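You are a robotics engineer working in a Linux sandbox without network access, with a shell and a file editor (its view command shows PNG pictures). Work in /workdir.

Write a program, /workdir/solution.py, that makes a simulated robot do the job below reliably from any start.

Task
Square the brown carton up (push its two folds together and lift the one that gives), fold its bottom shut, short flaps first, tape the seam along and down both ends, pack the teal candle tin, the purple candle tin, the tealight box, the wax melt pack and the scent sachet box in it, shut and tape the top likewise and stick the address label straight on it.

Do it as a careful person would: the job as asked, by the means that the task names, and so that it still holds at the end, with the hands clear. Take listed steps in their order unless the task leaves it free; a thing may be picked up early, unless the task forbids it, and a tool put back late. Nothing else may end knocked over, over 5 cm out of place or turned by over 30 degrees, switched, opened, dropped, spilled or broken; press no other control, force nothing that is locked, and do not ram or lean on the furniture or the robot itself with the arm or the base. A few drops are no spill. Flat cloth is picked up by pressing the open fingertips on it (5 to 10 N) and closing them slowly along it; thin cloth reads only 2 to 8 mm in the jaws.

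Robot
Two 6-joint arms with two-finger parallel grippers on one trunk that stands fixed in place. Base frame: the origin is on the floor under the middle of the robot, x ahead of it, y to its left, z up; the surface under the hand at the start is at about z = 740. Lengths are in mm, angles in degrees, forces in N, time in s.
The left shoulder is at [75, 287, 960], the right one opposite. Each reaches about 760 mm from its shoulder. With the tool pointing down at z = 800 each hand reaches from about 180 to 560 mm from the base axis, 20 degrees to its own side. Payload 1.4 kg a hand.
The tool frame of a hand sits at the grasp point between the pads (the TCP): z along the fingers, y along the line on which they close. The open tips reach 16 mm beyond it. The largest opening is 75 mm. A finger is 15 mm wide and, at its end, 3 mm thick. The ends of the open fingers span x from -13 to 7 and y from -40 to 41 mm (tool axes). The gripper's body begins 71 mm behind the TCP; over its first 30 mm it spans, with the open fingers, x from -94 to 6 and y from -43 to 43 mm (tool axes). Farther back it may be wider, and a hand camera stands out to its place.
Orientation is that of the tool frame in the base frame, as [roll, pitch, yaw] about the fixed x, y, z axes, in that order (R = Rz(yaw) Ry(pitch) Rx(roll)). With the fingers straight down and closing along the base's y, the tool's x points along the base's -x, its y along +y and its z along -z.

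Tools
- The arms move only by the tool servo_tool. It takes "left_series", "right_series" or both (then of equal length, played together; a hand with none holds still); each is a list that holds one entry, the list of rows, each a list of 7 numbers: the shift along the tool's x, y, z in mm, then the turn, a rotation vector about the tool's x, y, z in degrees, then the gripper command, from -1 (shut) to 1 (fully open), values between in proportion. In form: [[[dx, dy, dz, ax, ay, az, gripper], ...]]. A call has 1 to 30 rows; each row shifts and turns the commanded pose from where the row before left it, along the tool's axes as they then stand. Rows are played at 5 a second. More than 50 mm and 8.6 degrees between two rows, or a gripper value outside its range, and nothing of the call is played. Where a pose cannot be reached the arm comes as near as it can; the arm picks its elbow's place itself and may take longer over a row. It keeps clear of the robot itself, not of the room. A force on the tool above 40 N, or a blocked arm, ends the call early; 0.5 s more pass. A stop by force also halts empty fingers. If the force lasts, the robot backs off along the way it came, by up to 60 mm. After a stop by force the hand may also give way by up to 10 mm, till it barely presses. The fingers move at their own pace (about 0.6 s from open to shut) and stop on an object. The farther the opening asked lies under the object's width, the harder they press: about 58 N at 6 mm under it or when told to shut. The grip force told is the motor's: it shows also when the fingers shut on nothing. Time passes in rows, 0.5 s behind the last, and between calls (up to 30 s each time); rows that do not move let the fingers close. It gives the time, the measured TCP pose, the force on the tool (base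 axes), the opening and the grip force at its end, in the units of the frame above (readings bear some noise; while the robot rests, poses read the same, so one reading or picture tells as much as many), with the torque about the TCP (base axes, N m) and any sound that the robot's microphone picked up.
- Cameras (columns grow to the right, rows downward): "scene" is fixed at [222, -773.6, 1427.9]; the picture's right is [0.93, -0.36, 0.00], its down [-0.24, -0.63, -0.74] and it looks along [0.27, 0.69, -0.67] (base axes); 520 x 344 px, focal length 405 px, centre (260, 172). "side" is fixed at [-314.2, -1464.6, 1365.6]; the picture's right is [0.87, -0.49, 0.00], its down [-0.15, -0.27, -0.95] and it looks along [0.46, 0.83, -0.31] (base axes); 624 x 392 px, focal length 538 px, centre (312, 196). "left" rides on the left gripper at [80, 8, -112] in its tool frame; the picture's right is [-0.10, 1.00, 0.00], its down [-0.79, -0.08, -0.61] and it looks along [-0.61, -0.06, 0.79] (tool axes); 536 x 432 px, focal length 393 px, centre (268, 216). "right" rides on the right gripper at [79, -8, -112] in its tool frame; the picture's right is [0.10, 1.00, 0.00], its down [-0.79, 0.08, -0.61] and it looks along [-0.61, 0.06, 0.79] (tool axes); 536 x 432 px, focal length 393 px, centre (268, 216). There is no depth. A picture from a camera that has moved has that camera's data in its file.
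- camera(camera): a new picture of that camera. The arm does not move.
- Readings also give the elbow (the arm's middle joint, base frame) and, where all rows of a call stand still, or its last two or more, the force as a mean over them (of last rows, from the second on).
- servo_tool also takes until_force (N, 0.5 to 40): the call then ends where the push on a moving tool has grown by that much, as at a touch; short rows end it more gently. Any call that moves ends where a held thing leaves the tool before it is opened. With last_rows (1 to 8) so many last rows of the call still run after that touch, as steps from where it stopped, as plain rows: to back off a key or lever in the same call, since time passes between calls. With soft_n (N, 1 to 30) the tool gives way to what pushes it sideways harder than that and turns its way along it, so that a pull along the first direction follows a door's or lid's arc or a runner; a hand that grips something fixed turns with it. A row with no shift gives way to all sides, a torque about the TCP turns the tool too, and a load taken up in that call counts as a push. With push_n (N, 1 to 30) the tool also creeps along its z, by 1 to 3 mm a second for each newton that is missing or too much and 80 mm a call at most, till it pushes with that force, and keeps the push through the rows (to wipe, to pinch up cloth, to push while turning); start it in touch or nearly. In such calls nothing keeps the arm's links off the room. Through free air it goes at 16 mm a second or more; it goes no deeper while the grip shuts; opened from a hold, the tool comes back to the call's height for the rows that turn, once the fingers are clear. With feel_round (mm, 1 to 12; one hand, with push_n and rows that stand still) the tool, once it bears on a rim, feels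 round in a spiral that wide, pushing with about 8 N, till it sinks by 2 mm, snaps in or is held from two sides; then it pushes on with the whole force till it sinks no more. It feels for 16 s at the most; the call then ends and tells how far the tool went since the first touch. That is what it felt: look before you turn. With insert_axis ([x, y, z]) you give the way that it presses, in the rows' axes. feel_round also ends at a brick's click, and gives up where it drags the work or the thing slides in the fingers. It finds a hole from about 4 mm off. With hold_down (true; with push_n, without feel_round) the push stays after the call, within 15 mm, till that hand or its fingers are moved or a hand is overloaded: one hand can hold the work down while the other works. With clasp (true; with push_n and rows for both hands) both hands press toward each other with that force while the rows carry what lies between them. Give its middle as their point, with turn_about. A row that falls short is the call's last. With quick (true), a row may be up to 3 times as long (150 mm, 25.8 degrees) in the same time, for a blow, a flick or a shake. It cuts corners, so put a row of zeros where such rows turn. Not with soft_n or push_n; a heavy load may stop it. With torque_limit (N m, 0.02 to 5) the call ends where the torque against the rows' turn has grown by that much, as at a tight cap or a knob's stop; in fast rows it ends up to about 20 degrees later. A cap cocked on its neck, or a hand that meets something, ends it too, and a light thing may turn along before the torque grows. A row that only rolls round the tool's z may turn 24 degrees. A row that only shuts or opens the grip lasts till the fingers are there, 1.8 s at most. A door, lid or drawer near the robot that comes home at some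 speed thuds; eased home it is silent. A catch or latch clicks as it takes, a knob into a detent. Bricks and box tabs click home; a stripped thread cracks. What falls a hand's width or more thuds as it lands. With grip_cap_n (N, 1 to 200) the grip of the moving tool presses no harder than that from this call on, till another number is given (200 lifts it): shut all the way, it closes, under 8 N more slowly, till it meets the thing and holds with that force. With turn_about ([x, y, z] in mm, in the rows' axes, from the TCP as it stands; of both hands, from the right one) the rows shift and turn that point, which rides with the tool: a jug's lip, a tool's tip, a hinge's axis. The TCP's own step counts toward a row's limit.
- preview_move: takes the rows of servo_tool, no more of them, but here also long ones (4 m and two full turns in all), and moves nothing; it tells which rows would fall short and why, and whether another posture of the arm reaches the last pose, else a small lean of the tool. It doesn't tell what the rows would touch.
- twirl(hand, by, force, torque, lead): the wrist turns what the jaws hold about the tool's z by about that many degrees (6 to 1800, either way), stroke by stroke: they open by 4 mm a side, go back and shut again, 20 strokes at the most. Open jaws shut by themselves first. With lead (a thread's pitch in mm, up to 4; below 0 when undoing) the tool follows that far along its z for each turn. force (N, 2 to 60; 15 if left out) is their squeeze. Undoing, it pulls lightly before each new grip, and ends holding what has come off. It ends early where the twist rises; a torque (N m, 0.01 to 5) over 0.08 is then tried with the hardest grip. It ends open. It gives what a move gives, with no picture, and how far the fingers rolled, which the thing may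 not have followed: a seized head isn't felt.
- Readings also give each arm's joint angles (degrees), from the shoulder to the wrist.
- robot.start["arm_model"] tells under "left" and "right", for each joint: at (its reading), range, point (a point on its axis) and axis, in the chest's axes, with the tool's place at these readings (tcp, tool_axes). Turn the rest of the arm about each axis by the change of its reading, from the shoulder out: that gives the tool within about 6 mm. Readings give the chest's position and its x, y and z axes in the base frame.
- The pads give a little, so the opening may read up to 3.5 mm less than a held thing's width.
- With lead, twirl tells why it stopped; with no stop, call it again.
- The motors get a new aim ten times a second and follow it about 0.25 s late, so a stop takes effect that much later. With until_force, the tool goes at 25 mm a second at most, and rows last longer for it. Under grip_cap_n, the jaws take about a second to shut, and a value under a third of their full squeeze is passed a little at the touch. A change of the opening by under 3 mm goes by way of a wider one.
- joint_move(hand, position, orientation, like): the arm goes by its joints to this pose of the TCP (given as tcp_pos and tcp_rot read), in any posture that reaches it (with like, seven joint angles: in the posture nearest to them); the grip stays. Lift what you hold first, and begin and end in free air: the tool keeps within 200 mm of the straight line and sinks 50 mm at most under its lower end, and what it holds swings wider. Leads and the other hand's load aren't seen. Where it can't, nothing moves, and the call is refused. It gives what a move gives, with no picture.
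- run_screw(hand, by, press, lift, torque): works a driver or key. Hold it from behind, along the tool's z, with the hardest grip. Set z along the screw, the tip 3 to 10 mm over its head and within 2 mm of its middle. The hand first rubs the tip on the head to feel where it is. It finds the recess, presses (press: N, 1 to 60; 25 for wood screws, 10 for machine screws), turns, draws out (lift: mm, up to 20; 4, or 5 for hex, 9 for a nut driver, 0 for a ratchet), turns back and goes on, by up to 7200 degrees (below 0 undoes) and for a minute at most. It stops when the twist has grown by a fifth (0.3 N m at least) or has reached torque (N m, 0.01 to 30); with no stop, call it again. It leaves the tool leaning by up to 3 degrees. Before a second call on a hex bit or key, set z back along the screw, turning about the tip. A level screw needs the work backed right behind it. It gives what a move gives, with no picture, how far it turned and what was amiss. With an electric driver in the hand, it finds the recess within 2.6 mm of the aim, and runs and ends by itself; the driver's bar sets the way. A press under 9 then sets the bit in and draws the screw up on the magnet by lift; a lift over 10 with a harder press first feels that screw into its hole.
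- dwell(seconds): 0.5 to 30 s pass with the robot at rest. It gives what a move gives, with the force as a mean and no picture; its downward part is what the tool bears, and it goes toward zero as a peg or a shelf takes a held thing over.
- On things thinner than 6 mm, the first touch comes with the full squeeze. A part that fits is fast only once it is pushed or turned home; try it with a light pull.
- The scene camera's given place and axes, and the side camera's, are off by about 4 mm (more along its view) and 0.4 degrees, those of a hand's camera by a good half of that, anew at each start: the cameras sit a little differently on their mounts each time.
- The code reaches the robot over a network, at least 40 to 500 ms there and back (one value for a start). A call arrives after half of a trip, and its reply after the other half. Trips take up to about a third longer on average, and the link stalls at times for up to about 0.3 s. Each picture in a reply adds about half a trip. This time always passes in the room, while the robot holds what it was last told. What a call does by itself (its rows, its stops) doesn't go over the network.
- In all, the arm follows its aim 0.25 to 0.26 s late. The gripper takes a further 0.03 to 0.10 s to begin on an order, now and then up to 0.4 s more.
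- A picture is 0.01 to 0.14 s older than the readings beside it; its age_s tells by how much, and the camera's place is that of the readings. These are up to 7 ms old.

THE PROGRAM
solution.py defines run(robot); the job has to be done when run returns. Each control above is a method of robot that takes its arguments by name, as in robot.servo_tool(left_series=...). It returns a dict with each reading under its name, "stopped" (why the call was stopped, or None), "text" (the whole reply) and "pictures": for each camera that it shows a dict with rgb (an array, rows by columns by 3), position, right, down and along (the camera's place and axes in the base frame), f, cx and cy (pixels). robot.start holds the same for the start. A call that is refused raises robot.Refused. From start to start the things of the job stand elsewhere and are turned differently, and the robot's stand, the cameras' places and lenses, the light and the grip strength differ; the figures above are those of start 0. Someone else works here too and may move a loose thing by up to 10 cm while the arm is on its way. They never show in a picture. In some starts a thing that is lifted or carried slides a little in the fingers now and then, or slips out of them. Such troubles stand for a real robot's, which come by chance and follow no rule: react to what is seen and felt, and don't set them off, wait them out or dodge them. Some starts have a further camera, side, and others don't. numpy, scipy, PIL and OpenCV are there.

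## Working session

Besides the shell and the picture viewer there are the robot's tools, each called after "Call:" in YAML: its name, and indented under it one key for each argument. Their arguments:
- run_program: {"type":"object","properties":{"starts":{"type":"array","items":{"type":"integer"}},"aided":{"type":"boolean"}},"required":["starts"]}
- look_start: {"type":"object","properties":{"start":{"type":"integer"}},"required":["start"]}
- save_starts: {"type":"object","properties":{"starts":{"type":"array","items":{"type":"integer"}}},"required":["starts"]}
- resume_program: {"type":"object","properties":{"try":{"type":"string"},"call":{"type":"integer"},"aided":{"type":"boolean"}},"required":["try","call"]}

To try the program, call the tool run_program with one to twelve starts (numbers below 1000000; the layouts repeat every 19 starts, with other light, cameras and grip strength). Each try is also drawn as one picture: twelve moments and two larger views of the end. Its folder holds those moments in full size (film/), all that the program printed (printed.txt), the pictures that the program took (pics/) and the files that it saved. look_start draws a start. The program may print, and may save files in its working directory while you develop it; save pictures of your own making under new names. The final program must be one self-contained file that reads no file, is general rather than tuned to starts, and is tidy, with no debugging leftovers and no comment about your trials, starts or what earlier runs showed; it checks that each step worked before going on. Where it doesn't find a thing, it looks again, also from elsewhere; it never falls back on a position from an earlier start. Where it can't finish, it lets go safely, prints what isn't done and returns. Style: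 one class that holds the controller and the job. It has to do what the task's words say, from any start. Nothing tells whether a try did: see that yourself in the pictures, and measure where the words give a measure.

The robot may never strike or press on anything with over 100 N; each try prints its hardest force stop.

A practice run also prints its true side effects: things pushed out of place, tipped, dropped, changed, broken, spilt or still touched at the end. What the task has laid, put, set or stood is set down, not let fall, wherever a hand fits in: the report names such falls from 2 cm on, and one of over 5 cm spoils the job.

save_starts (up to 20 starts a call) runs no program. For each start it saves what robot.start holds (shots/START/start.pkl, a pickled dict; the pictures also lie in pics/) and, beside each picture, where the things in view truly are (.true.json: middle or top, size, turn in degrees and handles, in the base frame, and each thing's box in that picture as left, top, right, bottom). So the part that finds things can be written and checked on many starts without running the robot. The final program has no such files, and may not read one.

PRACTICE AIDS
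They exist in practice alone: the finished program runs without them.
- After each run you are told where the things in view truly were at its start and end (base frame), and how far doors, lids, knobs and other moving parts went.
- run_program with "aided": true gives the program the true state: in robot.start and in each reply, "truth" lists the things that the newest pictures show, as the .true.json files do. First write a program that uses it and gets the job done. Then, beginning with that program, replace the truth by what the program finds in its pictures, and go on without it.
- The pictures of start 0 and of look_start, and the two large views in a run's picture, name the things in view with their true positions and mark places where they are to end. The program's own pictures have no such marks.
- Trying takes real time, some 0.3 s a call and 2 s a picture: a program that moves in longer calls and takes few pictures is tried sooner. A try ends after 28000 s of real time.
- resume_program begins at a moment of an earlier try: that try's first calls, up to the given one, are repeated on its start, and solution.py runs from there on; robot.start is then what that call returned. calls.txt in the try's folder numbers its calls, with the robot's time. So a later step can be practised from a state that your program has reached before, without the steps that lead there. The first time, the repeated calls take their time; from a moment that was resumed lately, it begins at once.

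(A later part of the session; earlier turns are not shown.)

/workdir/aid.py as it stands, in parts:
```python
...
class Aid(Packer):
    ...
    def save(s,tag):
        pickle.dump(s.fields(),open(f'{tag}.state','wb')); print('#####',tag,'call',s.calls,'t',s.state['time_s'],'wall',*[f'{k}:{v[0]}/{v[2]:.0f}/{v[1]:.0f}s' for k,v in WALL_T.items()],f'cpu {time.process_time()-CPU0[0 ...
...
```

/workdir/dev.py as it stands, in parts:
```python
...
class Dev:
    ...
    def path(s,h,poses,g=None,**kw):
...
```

View /workdir/runs/118_start1012/film.png

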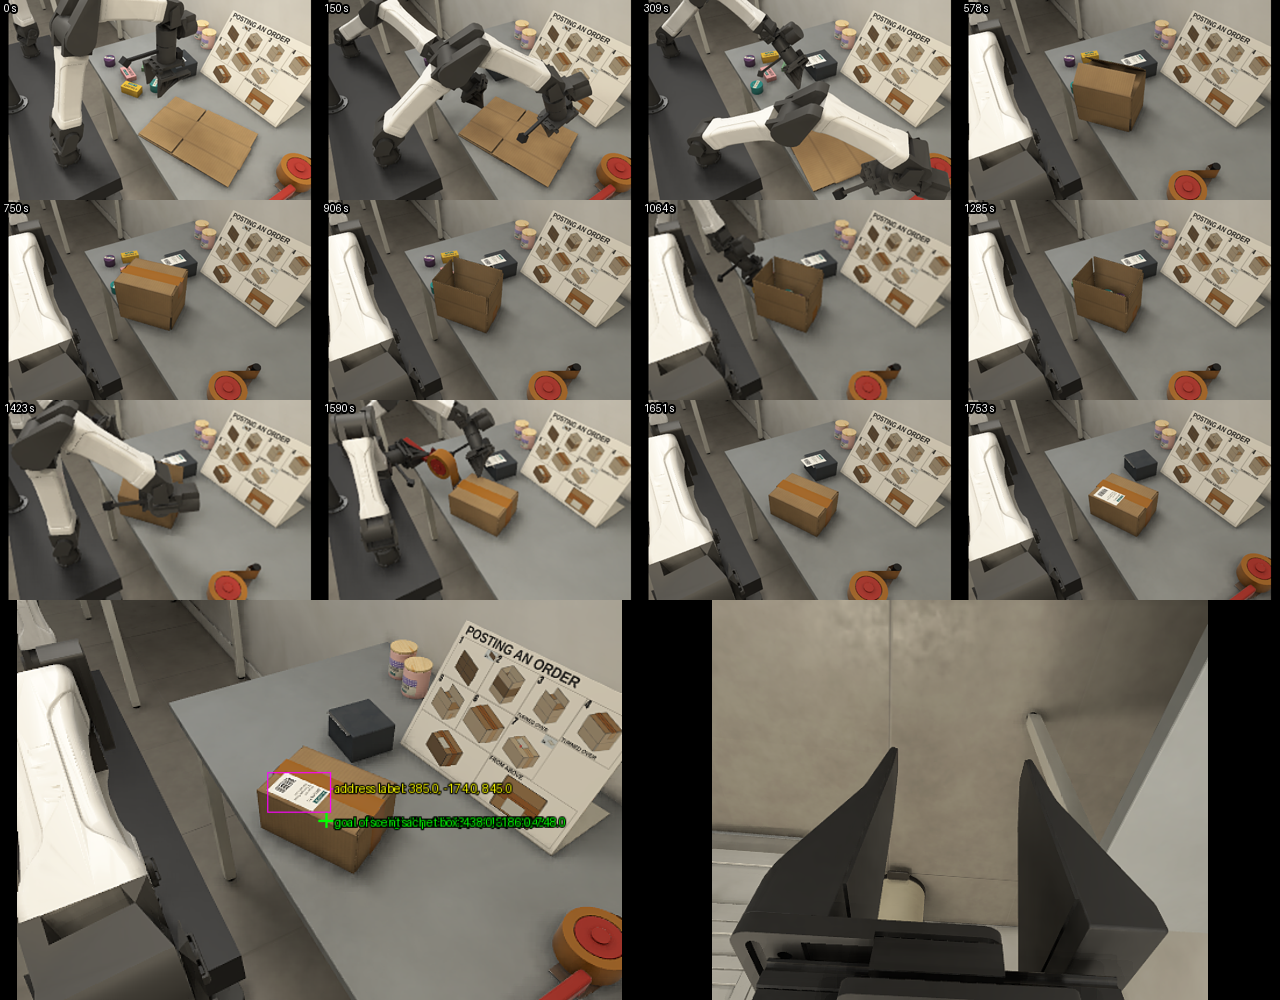

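View /workdir/runs/118_start1013/film.png

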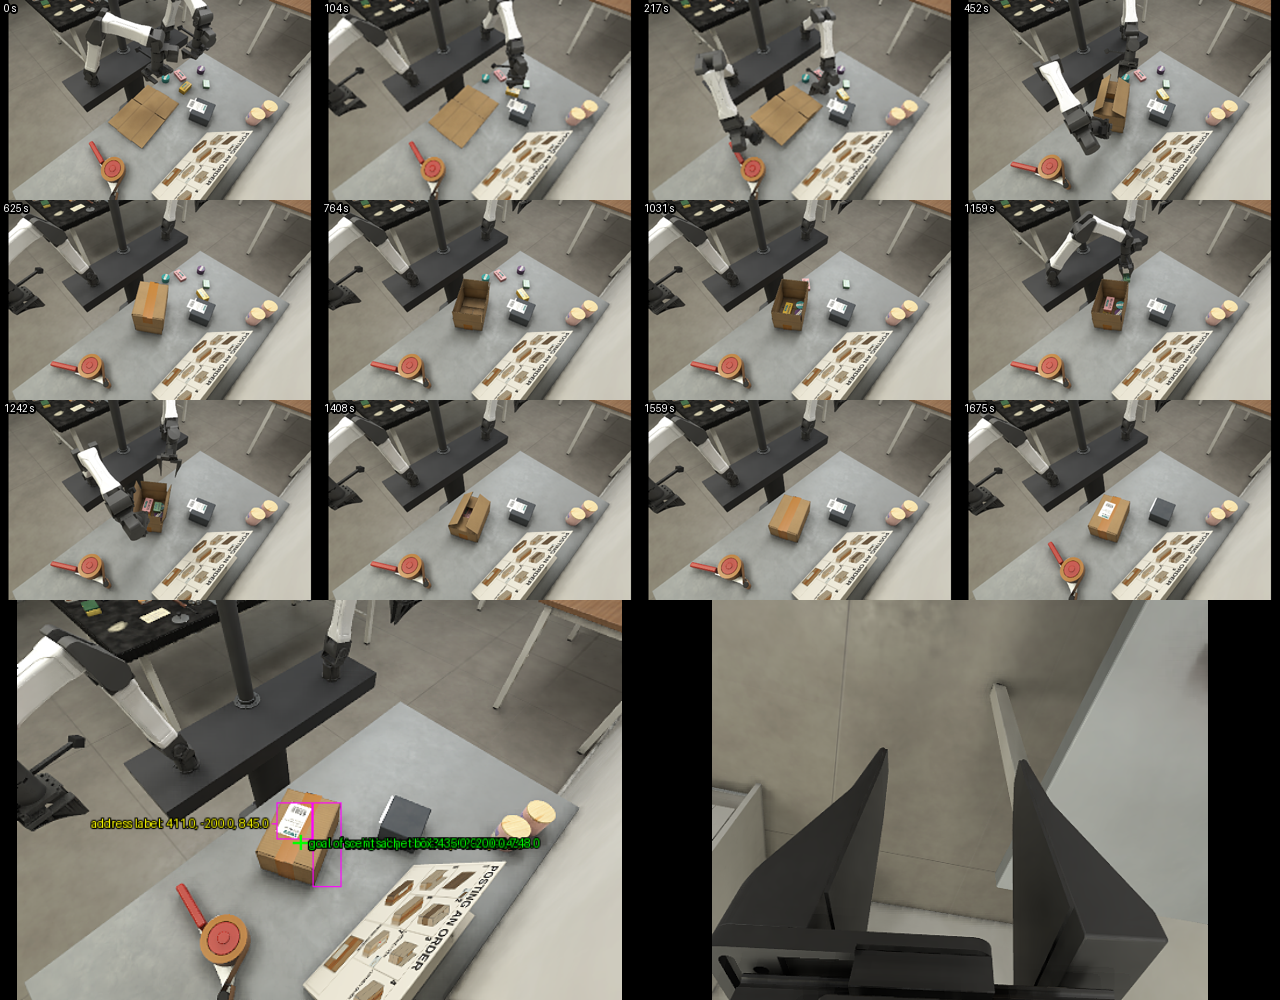

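View /workdir/runs/118_start1014/film.png

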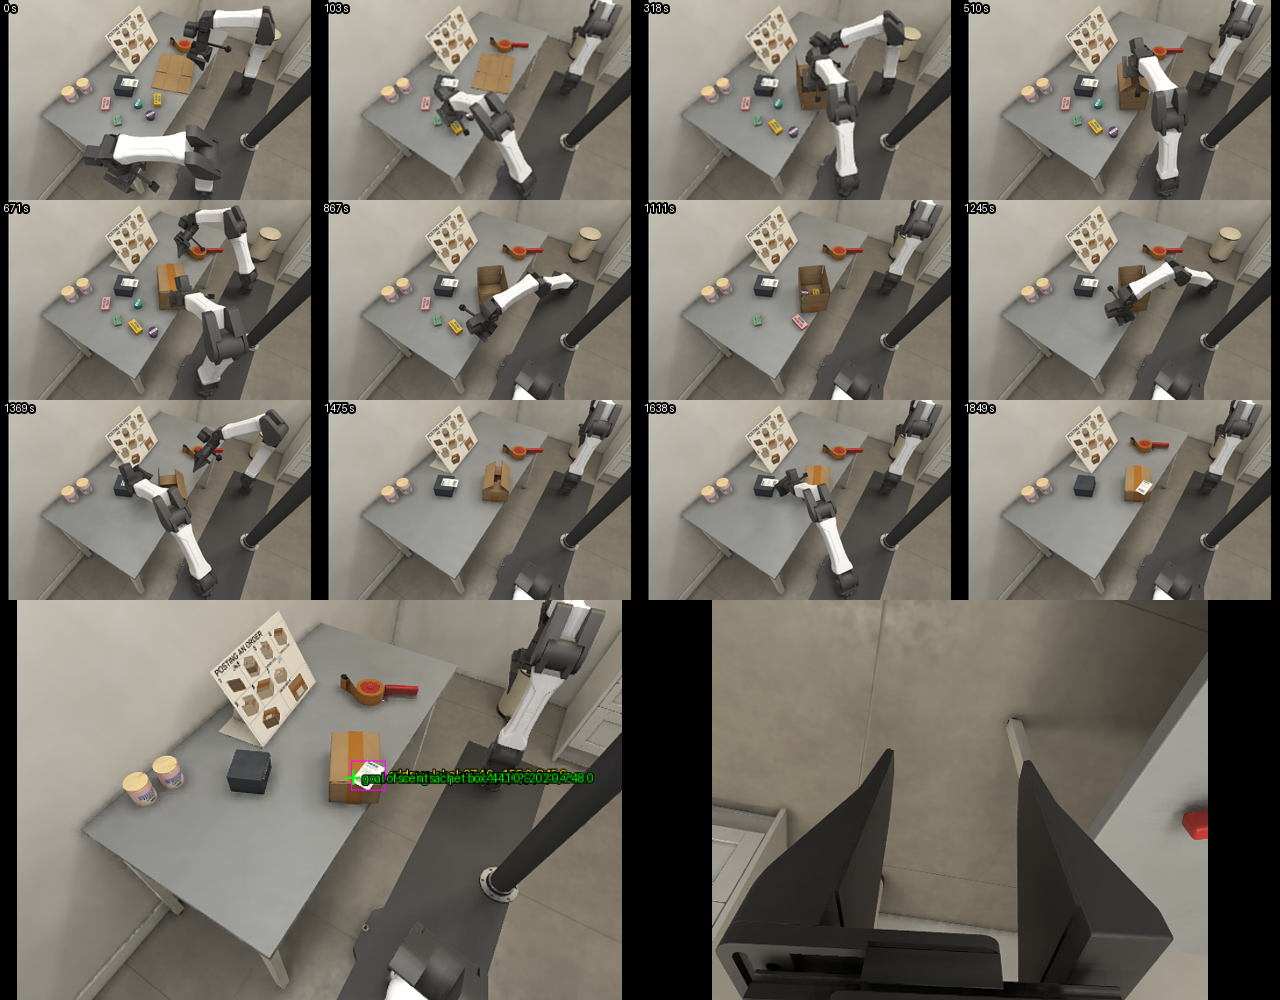

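View /workdir/runs/118_start1015/film.png

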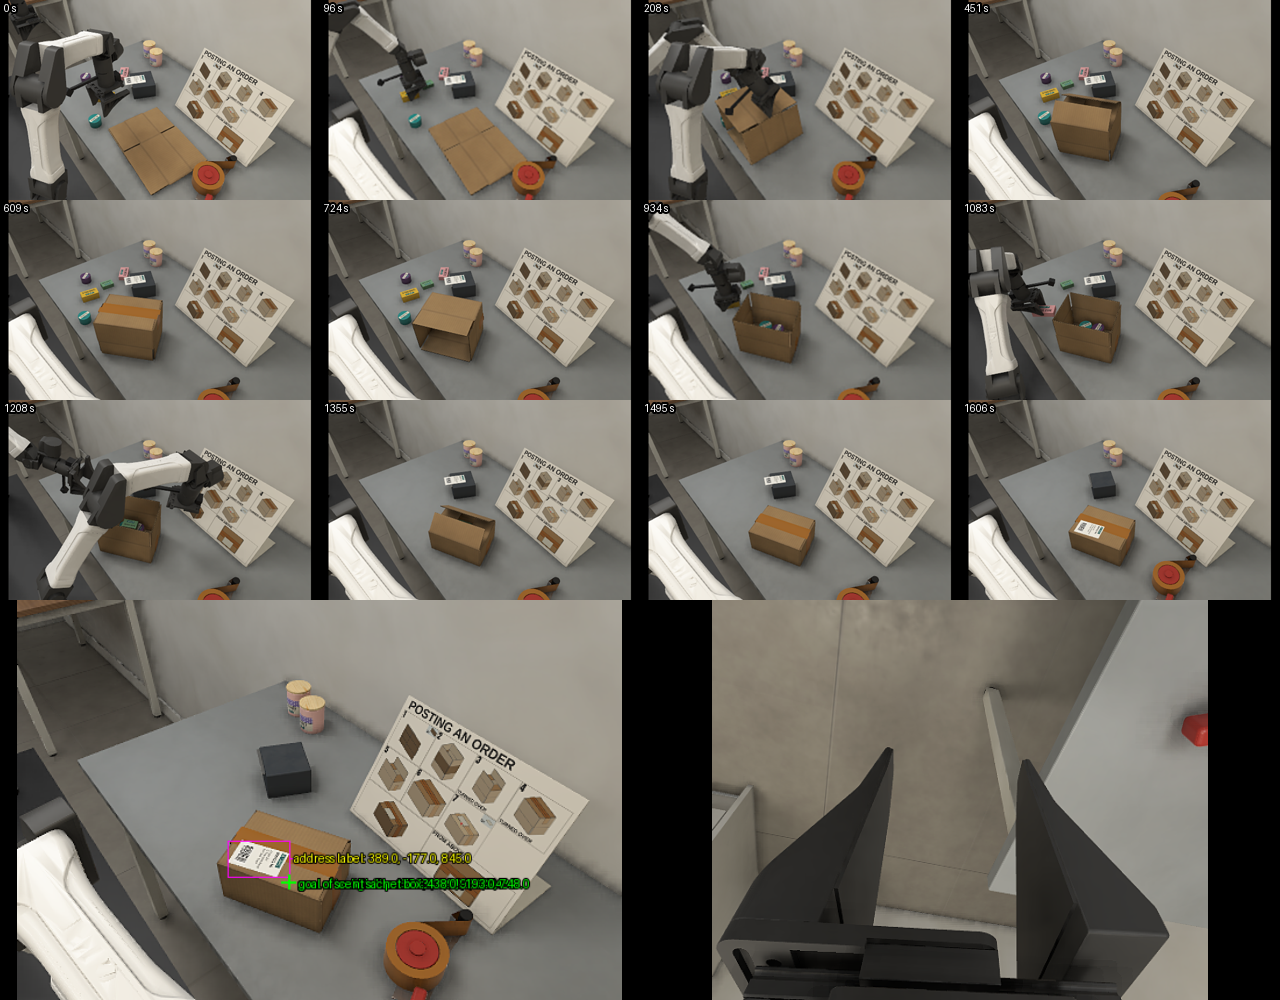

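```bash
cd /workdir; cmp solution.py /tmp/final_C.py && echo same; grep -nE "open\(|truth|pickle|imwrite|\.save\(|TODO|debug" solution.py | head; grep -n "print(" solution.py; grep -nE "^class " solution.py; ls runs/118_start1014/pics | tail -40 | tr '\n' ' '
```

```text
same
1897:    def reopen(self):
2479:                self.reopen()
2582:                print(f'Gave up: {trouble}. Not done:', '; '.join(what for what, *_ in steps[k:]))
2584:        print('The job is done.')
83:class Failed(Exception):
87:class Slipped(Exception):
641:class Packer:
830_left.json 830_left.png 885_scene.json 885_scene.png 887_left.json 887_left.png 889_scene.json 889_scene.png 891_right.json 891_right.png 893_scene.json 893_scene.png 895_left.json 895_left.png 897_scene.json 897_scene.png 906_right.json 906_right.png 917_right.json 917_right.png 919_right.json 919_right.png 921_scene.json 921_scene.png 928_right.json 928_right.png 940_right.json 940_right.png 942_right.json 942_right.png 957_right.json 957_right.png 963_right.json 963_right.png 979_right.json 979_right.png 982_right.json 982_right.png 997_right.json 997_right.png 
```

```bash
cd /workdir; sed -n '/def contrasts/,/def take_label/p' solution.py | head -50; python3 -c "
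from PIL import Image, ImageDraw
import glob,os
W=Image.new('RGB',(8*250,6*200))
for r,s in enumerate((1012,1013,1015)):
    fs=sorted(glob.glob(f'runs/118_start{s}/pics/*.png'),key=lambda f:int(os.path.basename(f).split('_')[0]))[-16:]
    for i,f in enumerate(fs):
        im=Image.open(f).convert('RGB').resize((250,200),Image.LANCZOS); ImageDraw.Draw(im).text((2,2),f'{s} '+os.path.basename(f),fill='red')
        W.paste(im,((i%8)*250,(2*r+i//8)*200))
W.save('view/ends118.png')
"
```

```text
    def contrasts(self, ends=False):
        """How much stronger and redder the colour is where the tape belongs than beside it: on top, and on the ends."""
        across, depths = np.arange(-57, 58, 3), np.arange(12, 37, 4)[:, None]
        left = self.peek('left', self.on_carton(-HALF_LONG * ends, 0, -20), 330, (0, 35, 0))
        self.park('left')
        scene = self.look('scene')
        parts = [(self.on_carton(np.arange(-90, 91, 15)[:, None], across, CARD), (scene, left))]
        if ends:
            right = self.peek('right', self.on_carton(HALF_LONG, 0, -20), 330, (100, 20, 0))
            parts += [(self.on_carton(HALF_LONG, across, -depths), (scene, right)),
                      (self.on_carton(-HALF_LONG, across, -depths), (left,))]
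        contrasts = []
        for spots, views in parts:
            strengths = np.ma.masked_invalid([sample(view, view.hsv @ (-0.04, 1, 0), spots) for view in views])
            contrast = strengths[..., abs(across) < 16].mean(-1) - strengths[..., abs(across) > 35].mean(-1)
            contrasts.append(contrast.max(0).filled(0.2))
        return contrasts

    def taped(self):
        """Tells whether the tape shows all along the seam and down both ends."""
        self.locate()
        return np.concatenate(self.contrasts(True)).min() > 0.08

    # The label

    def pinching(self, place, height, turned, tilt, spin):
        """The pose of a hand that has the near end of the label between a finger above and one below."""
        rot = tool(place[2] + turned, 90 - tilt) @ rz(np.where(spin > 0, 90, -90))
        return at_tip(within(place, -32, 0, height), rot)

    def label_place(self, along, side):
        """A place for the label on the carton, beside the seam."""
        return *np.moveaxis(self.on_carton(along, np.where(side > 0, 35, -35), 0), -1, 0)[:2], self.places[CARTON][2]

    def take_label(self):
```

View /workdir/view/ends118.png

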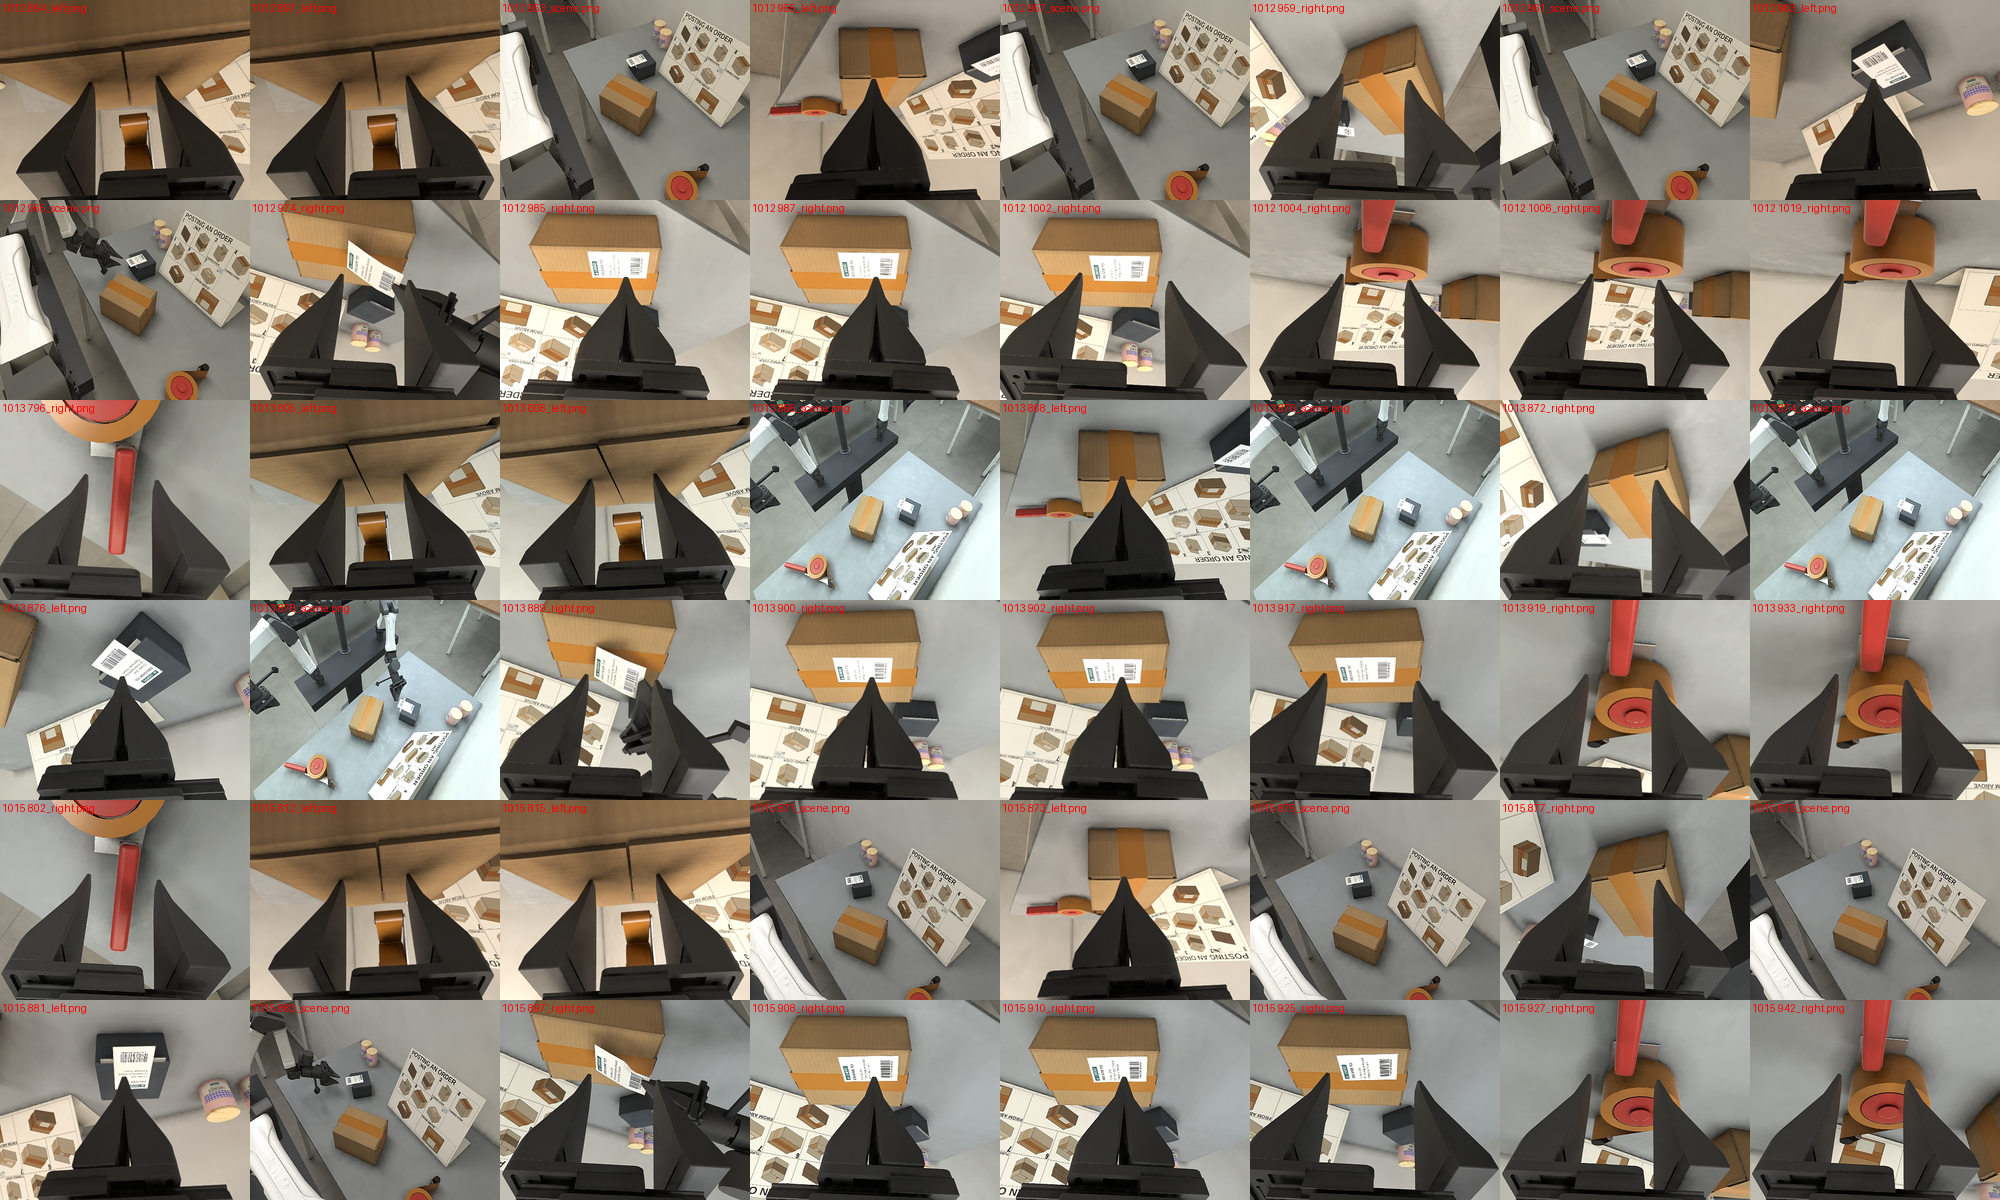

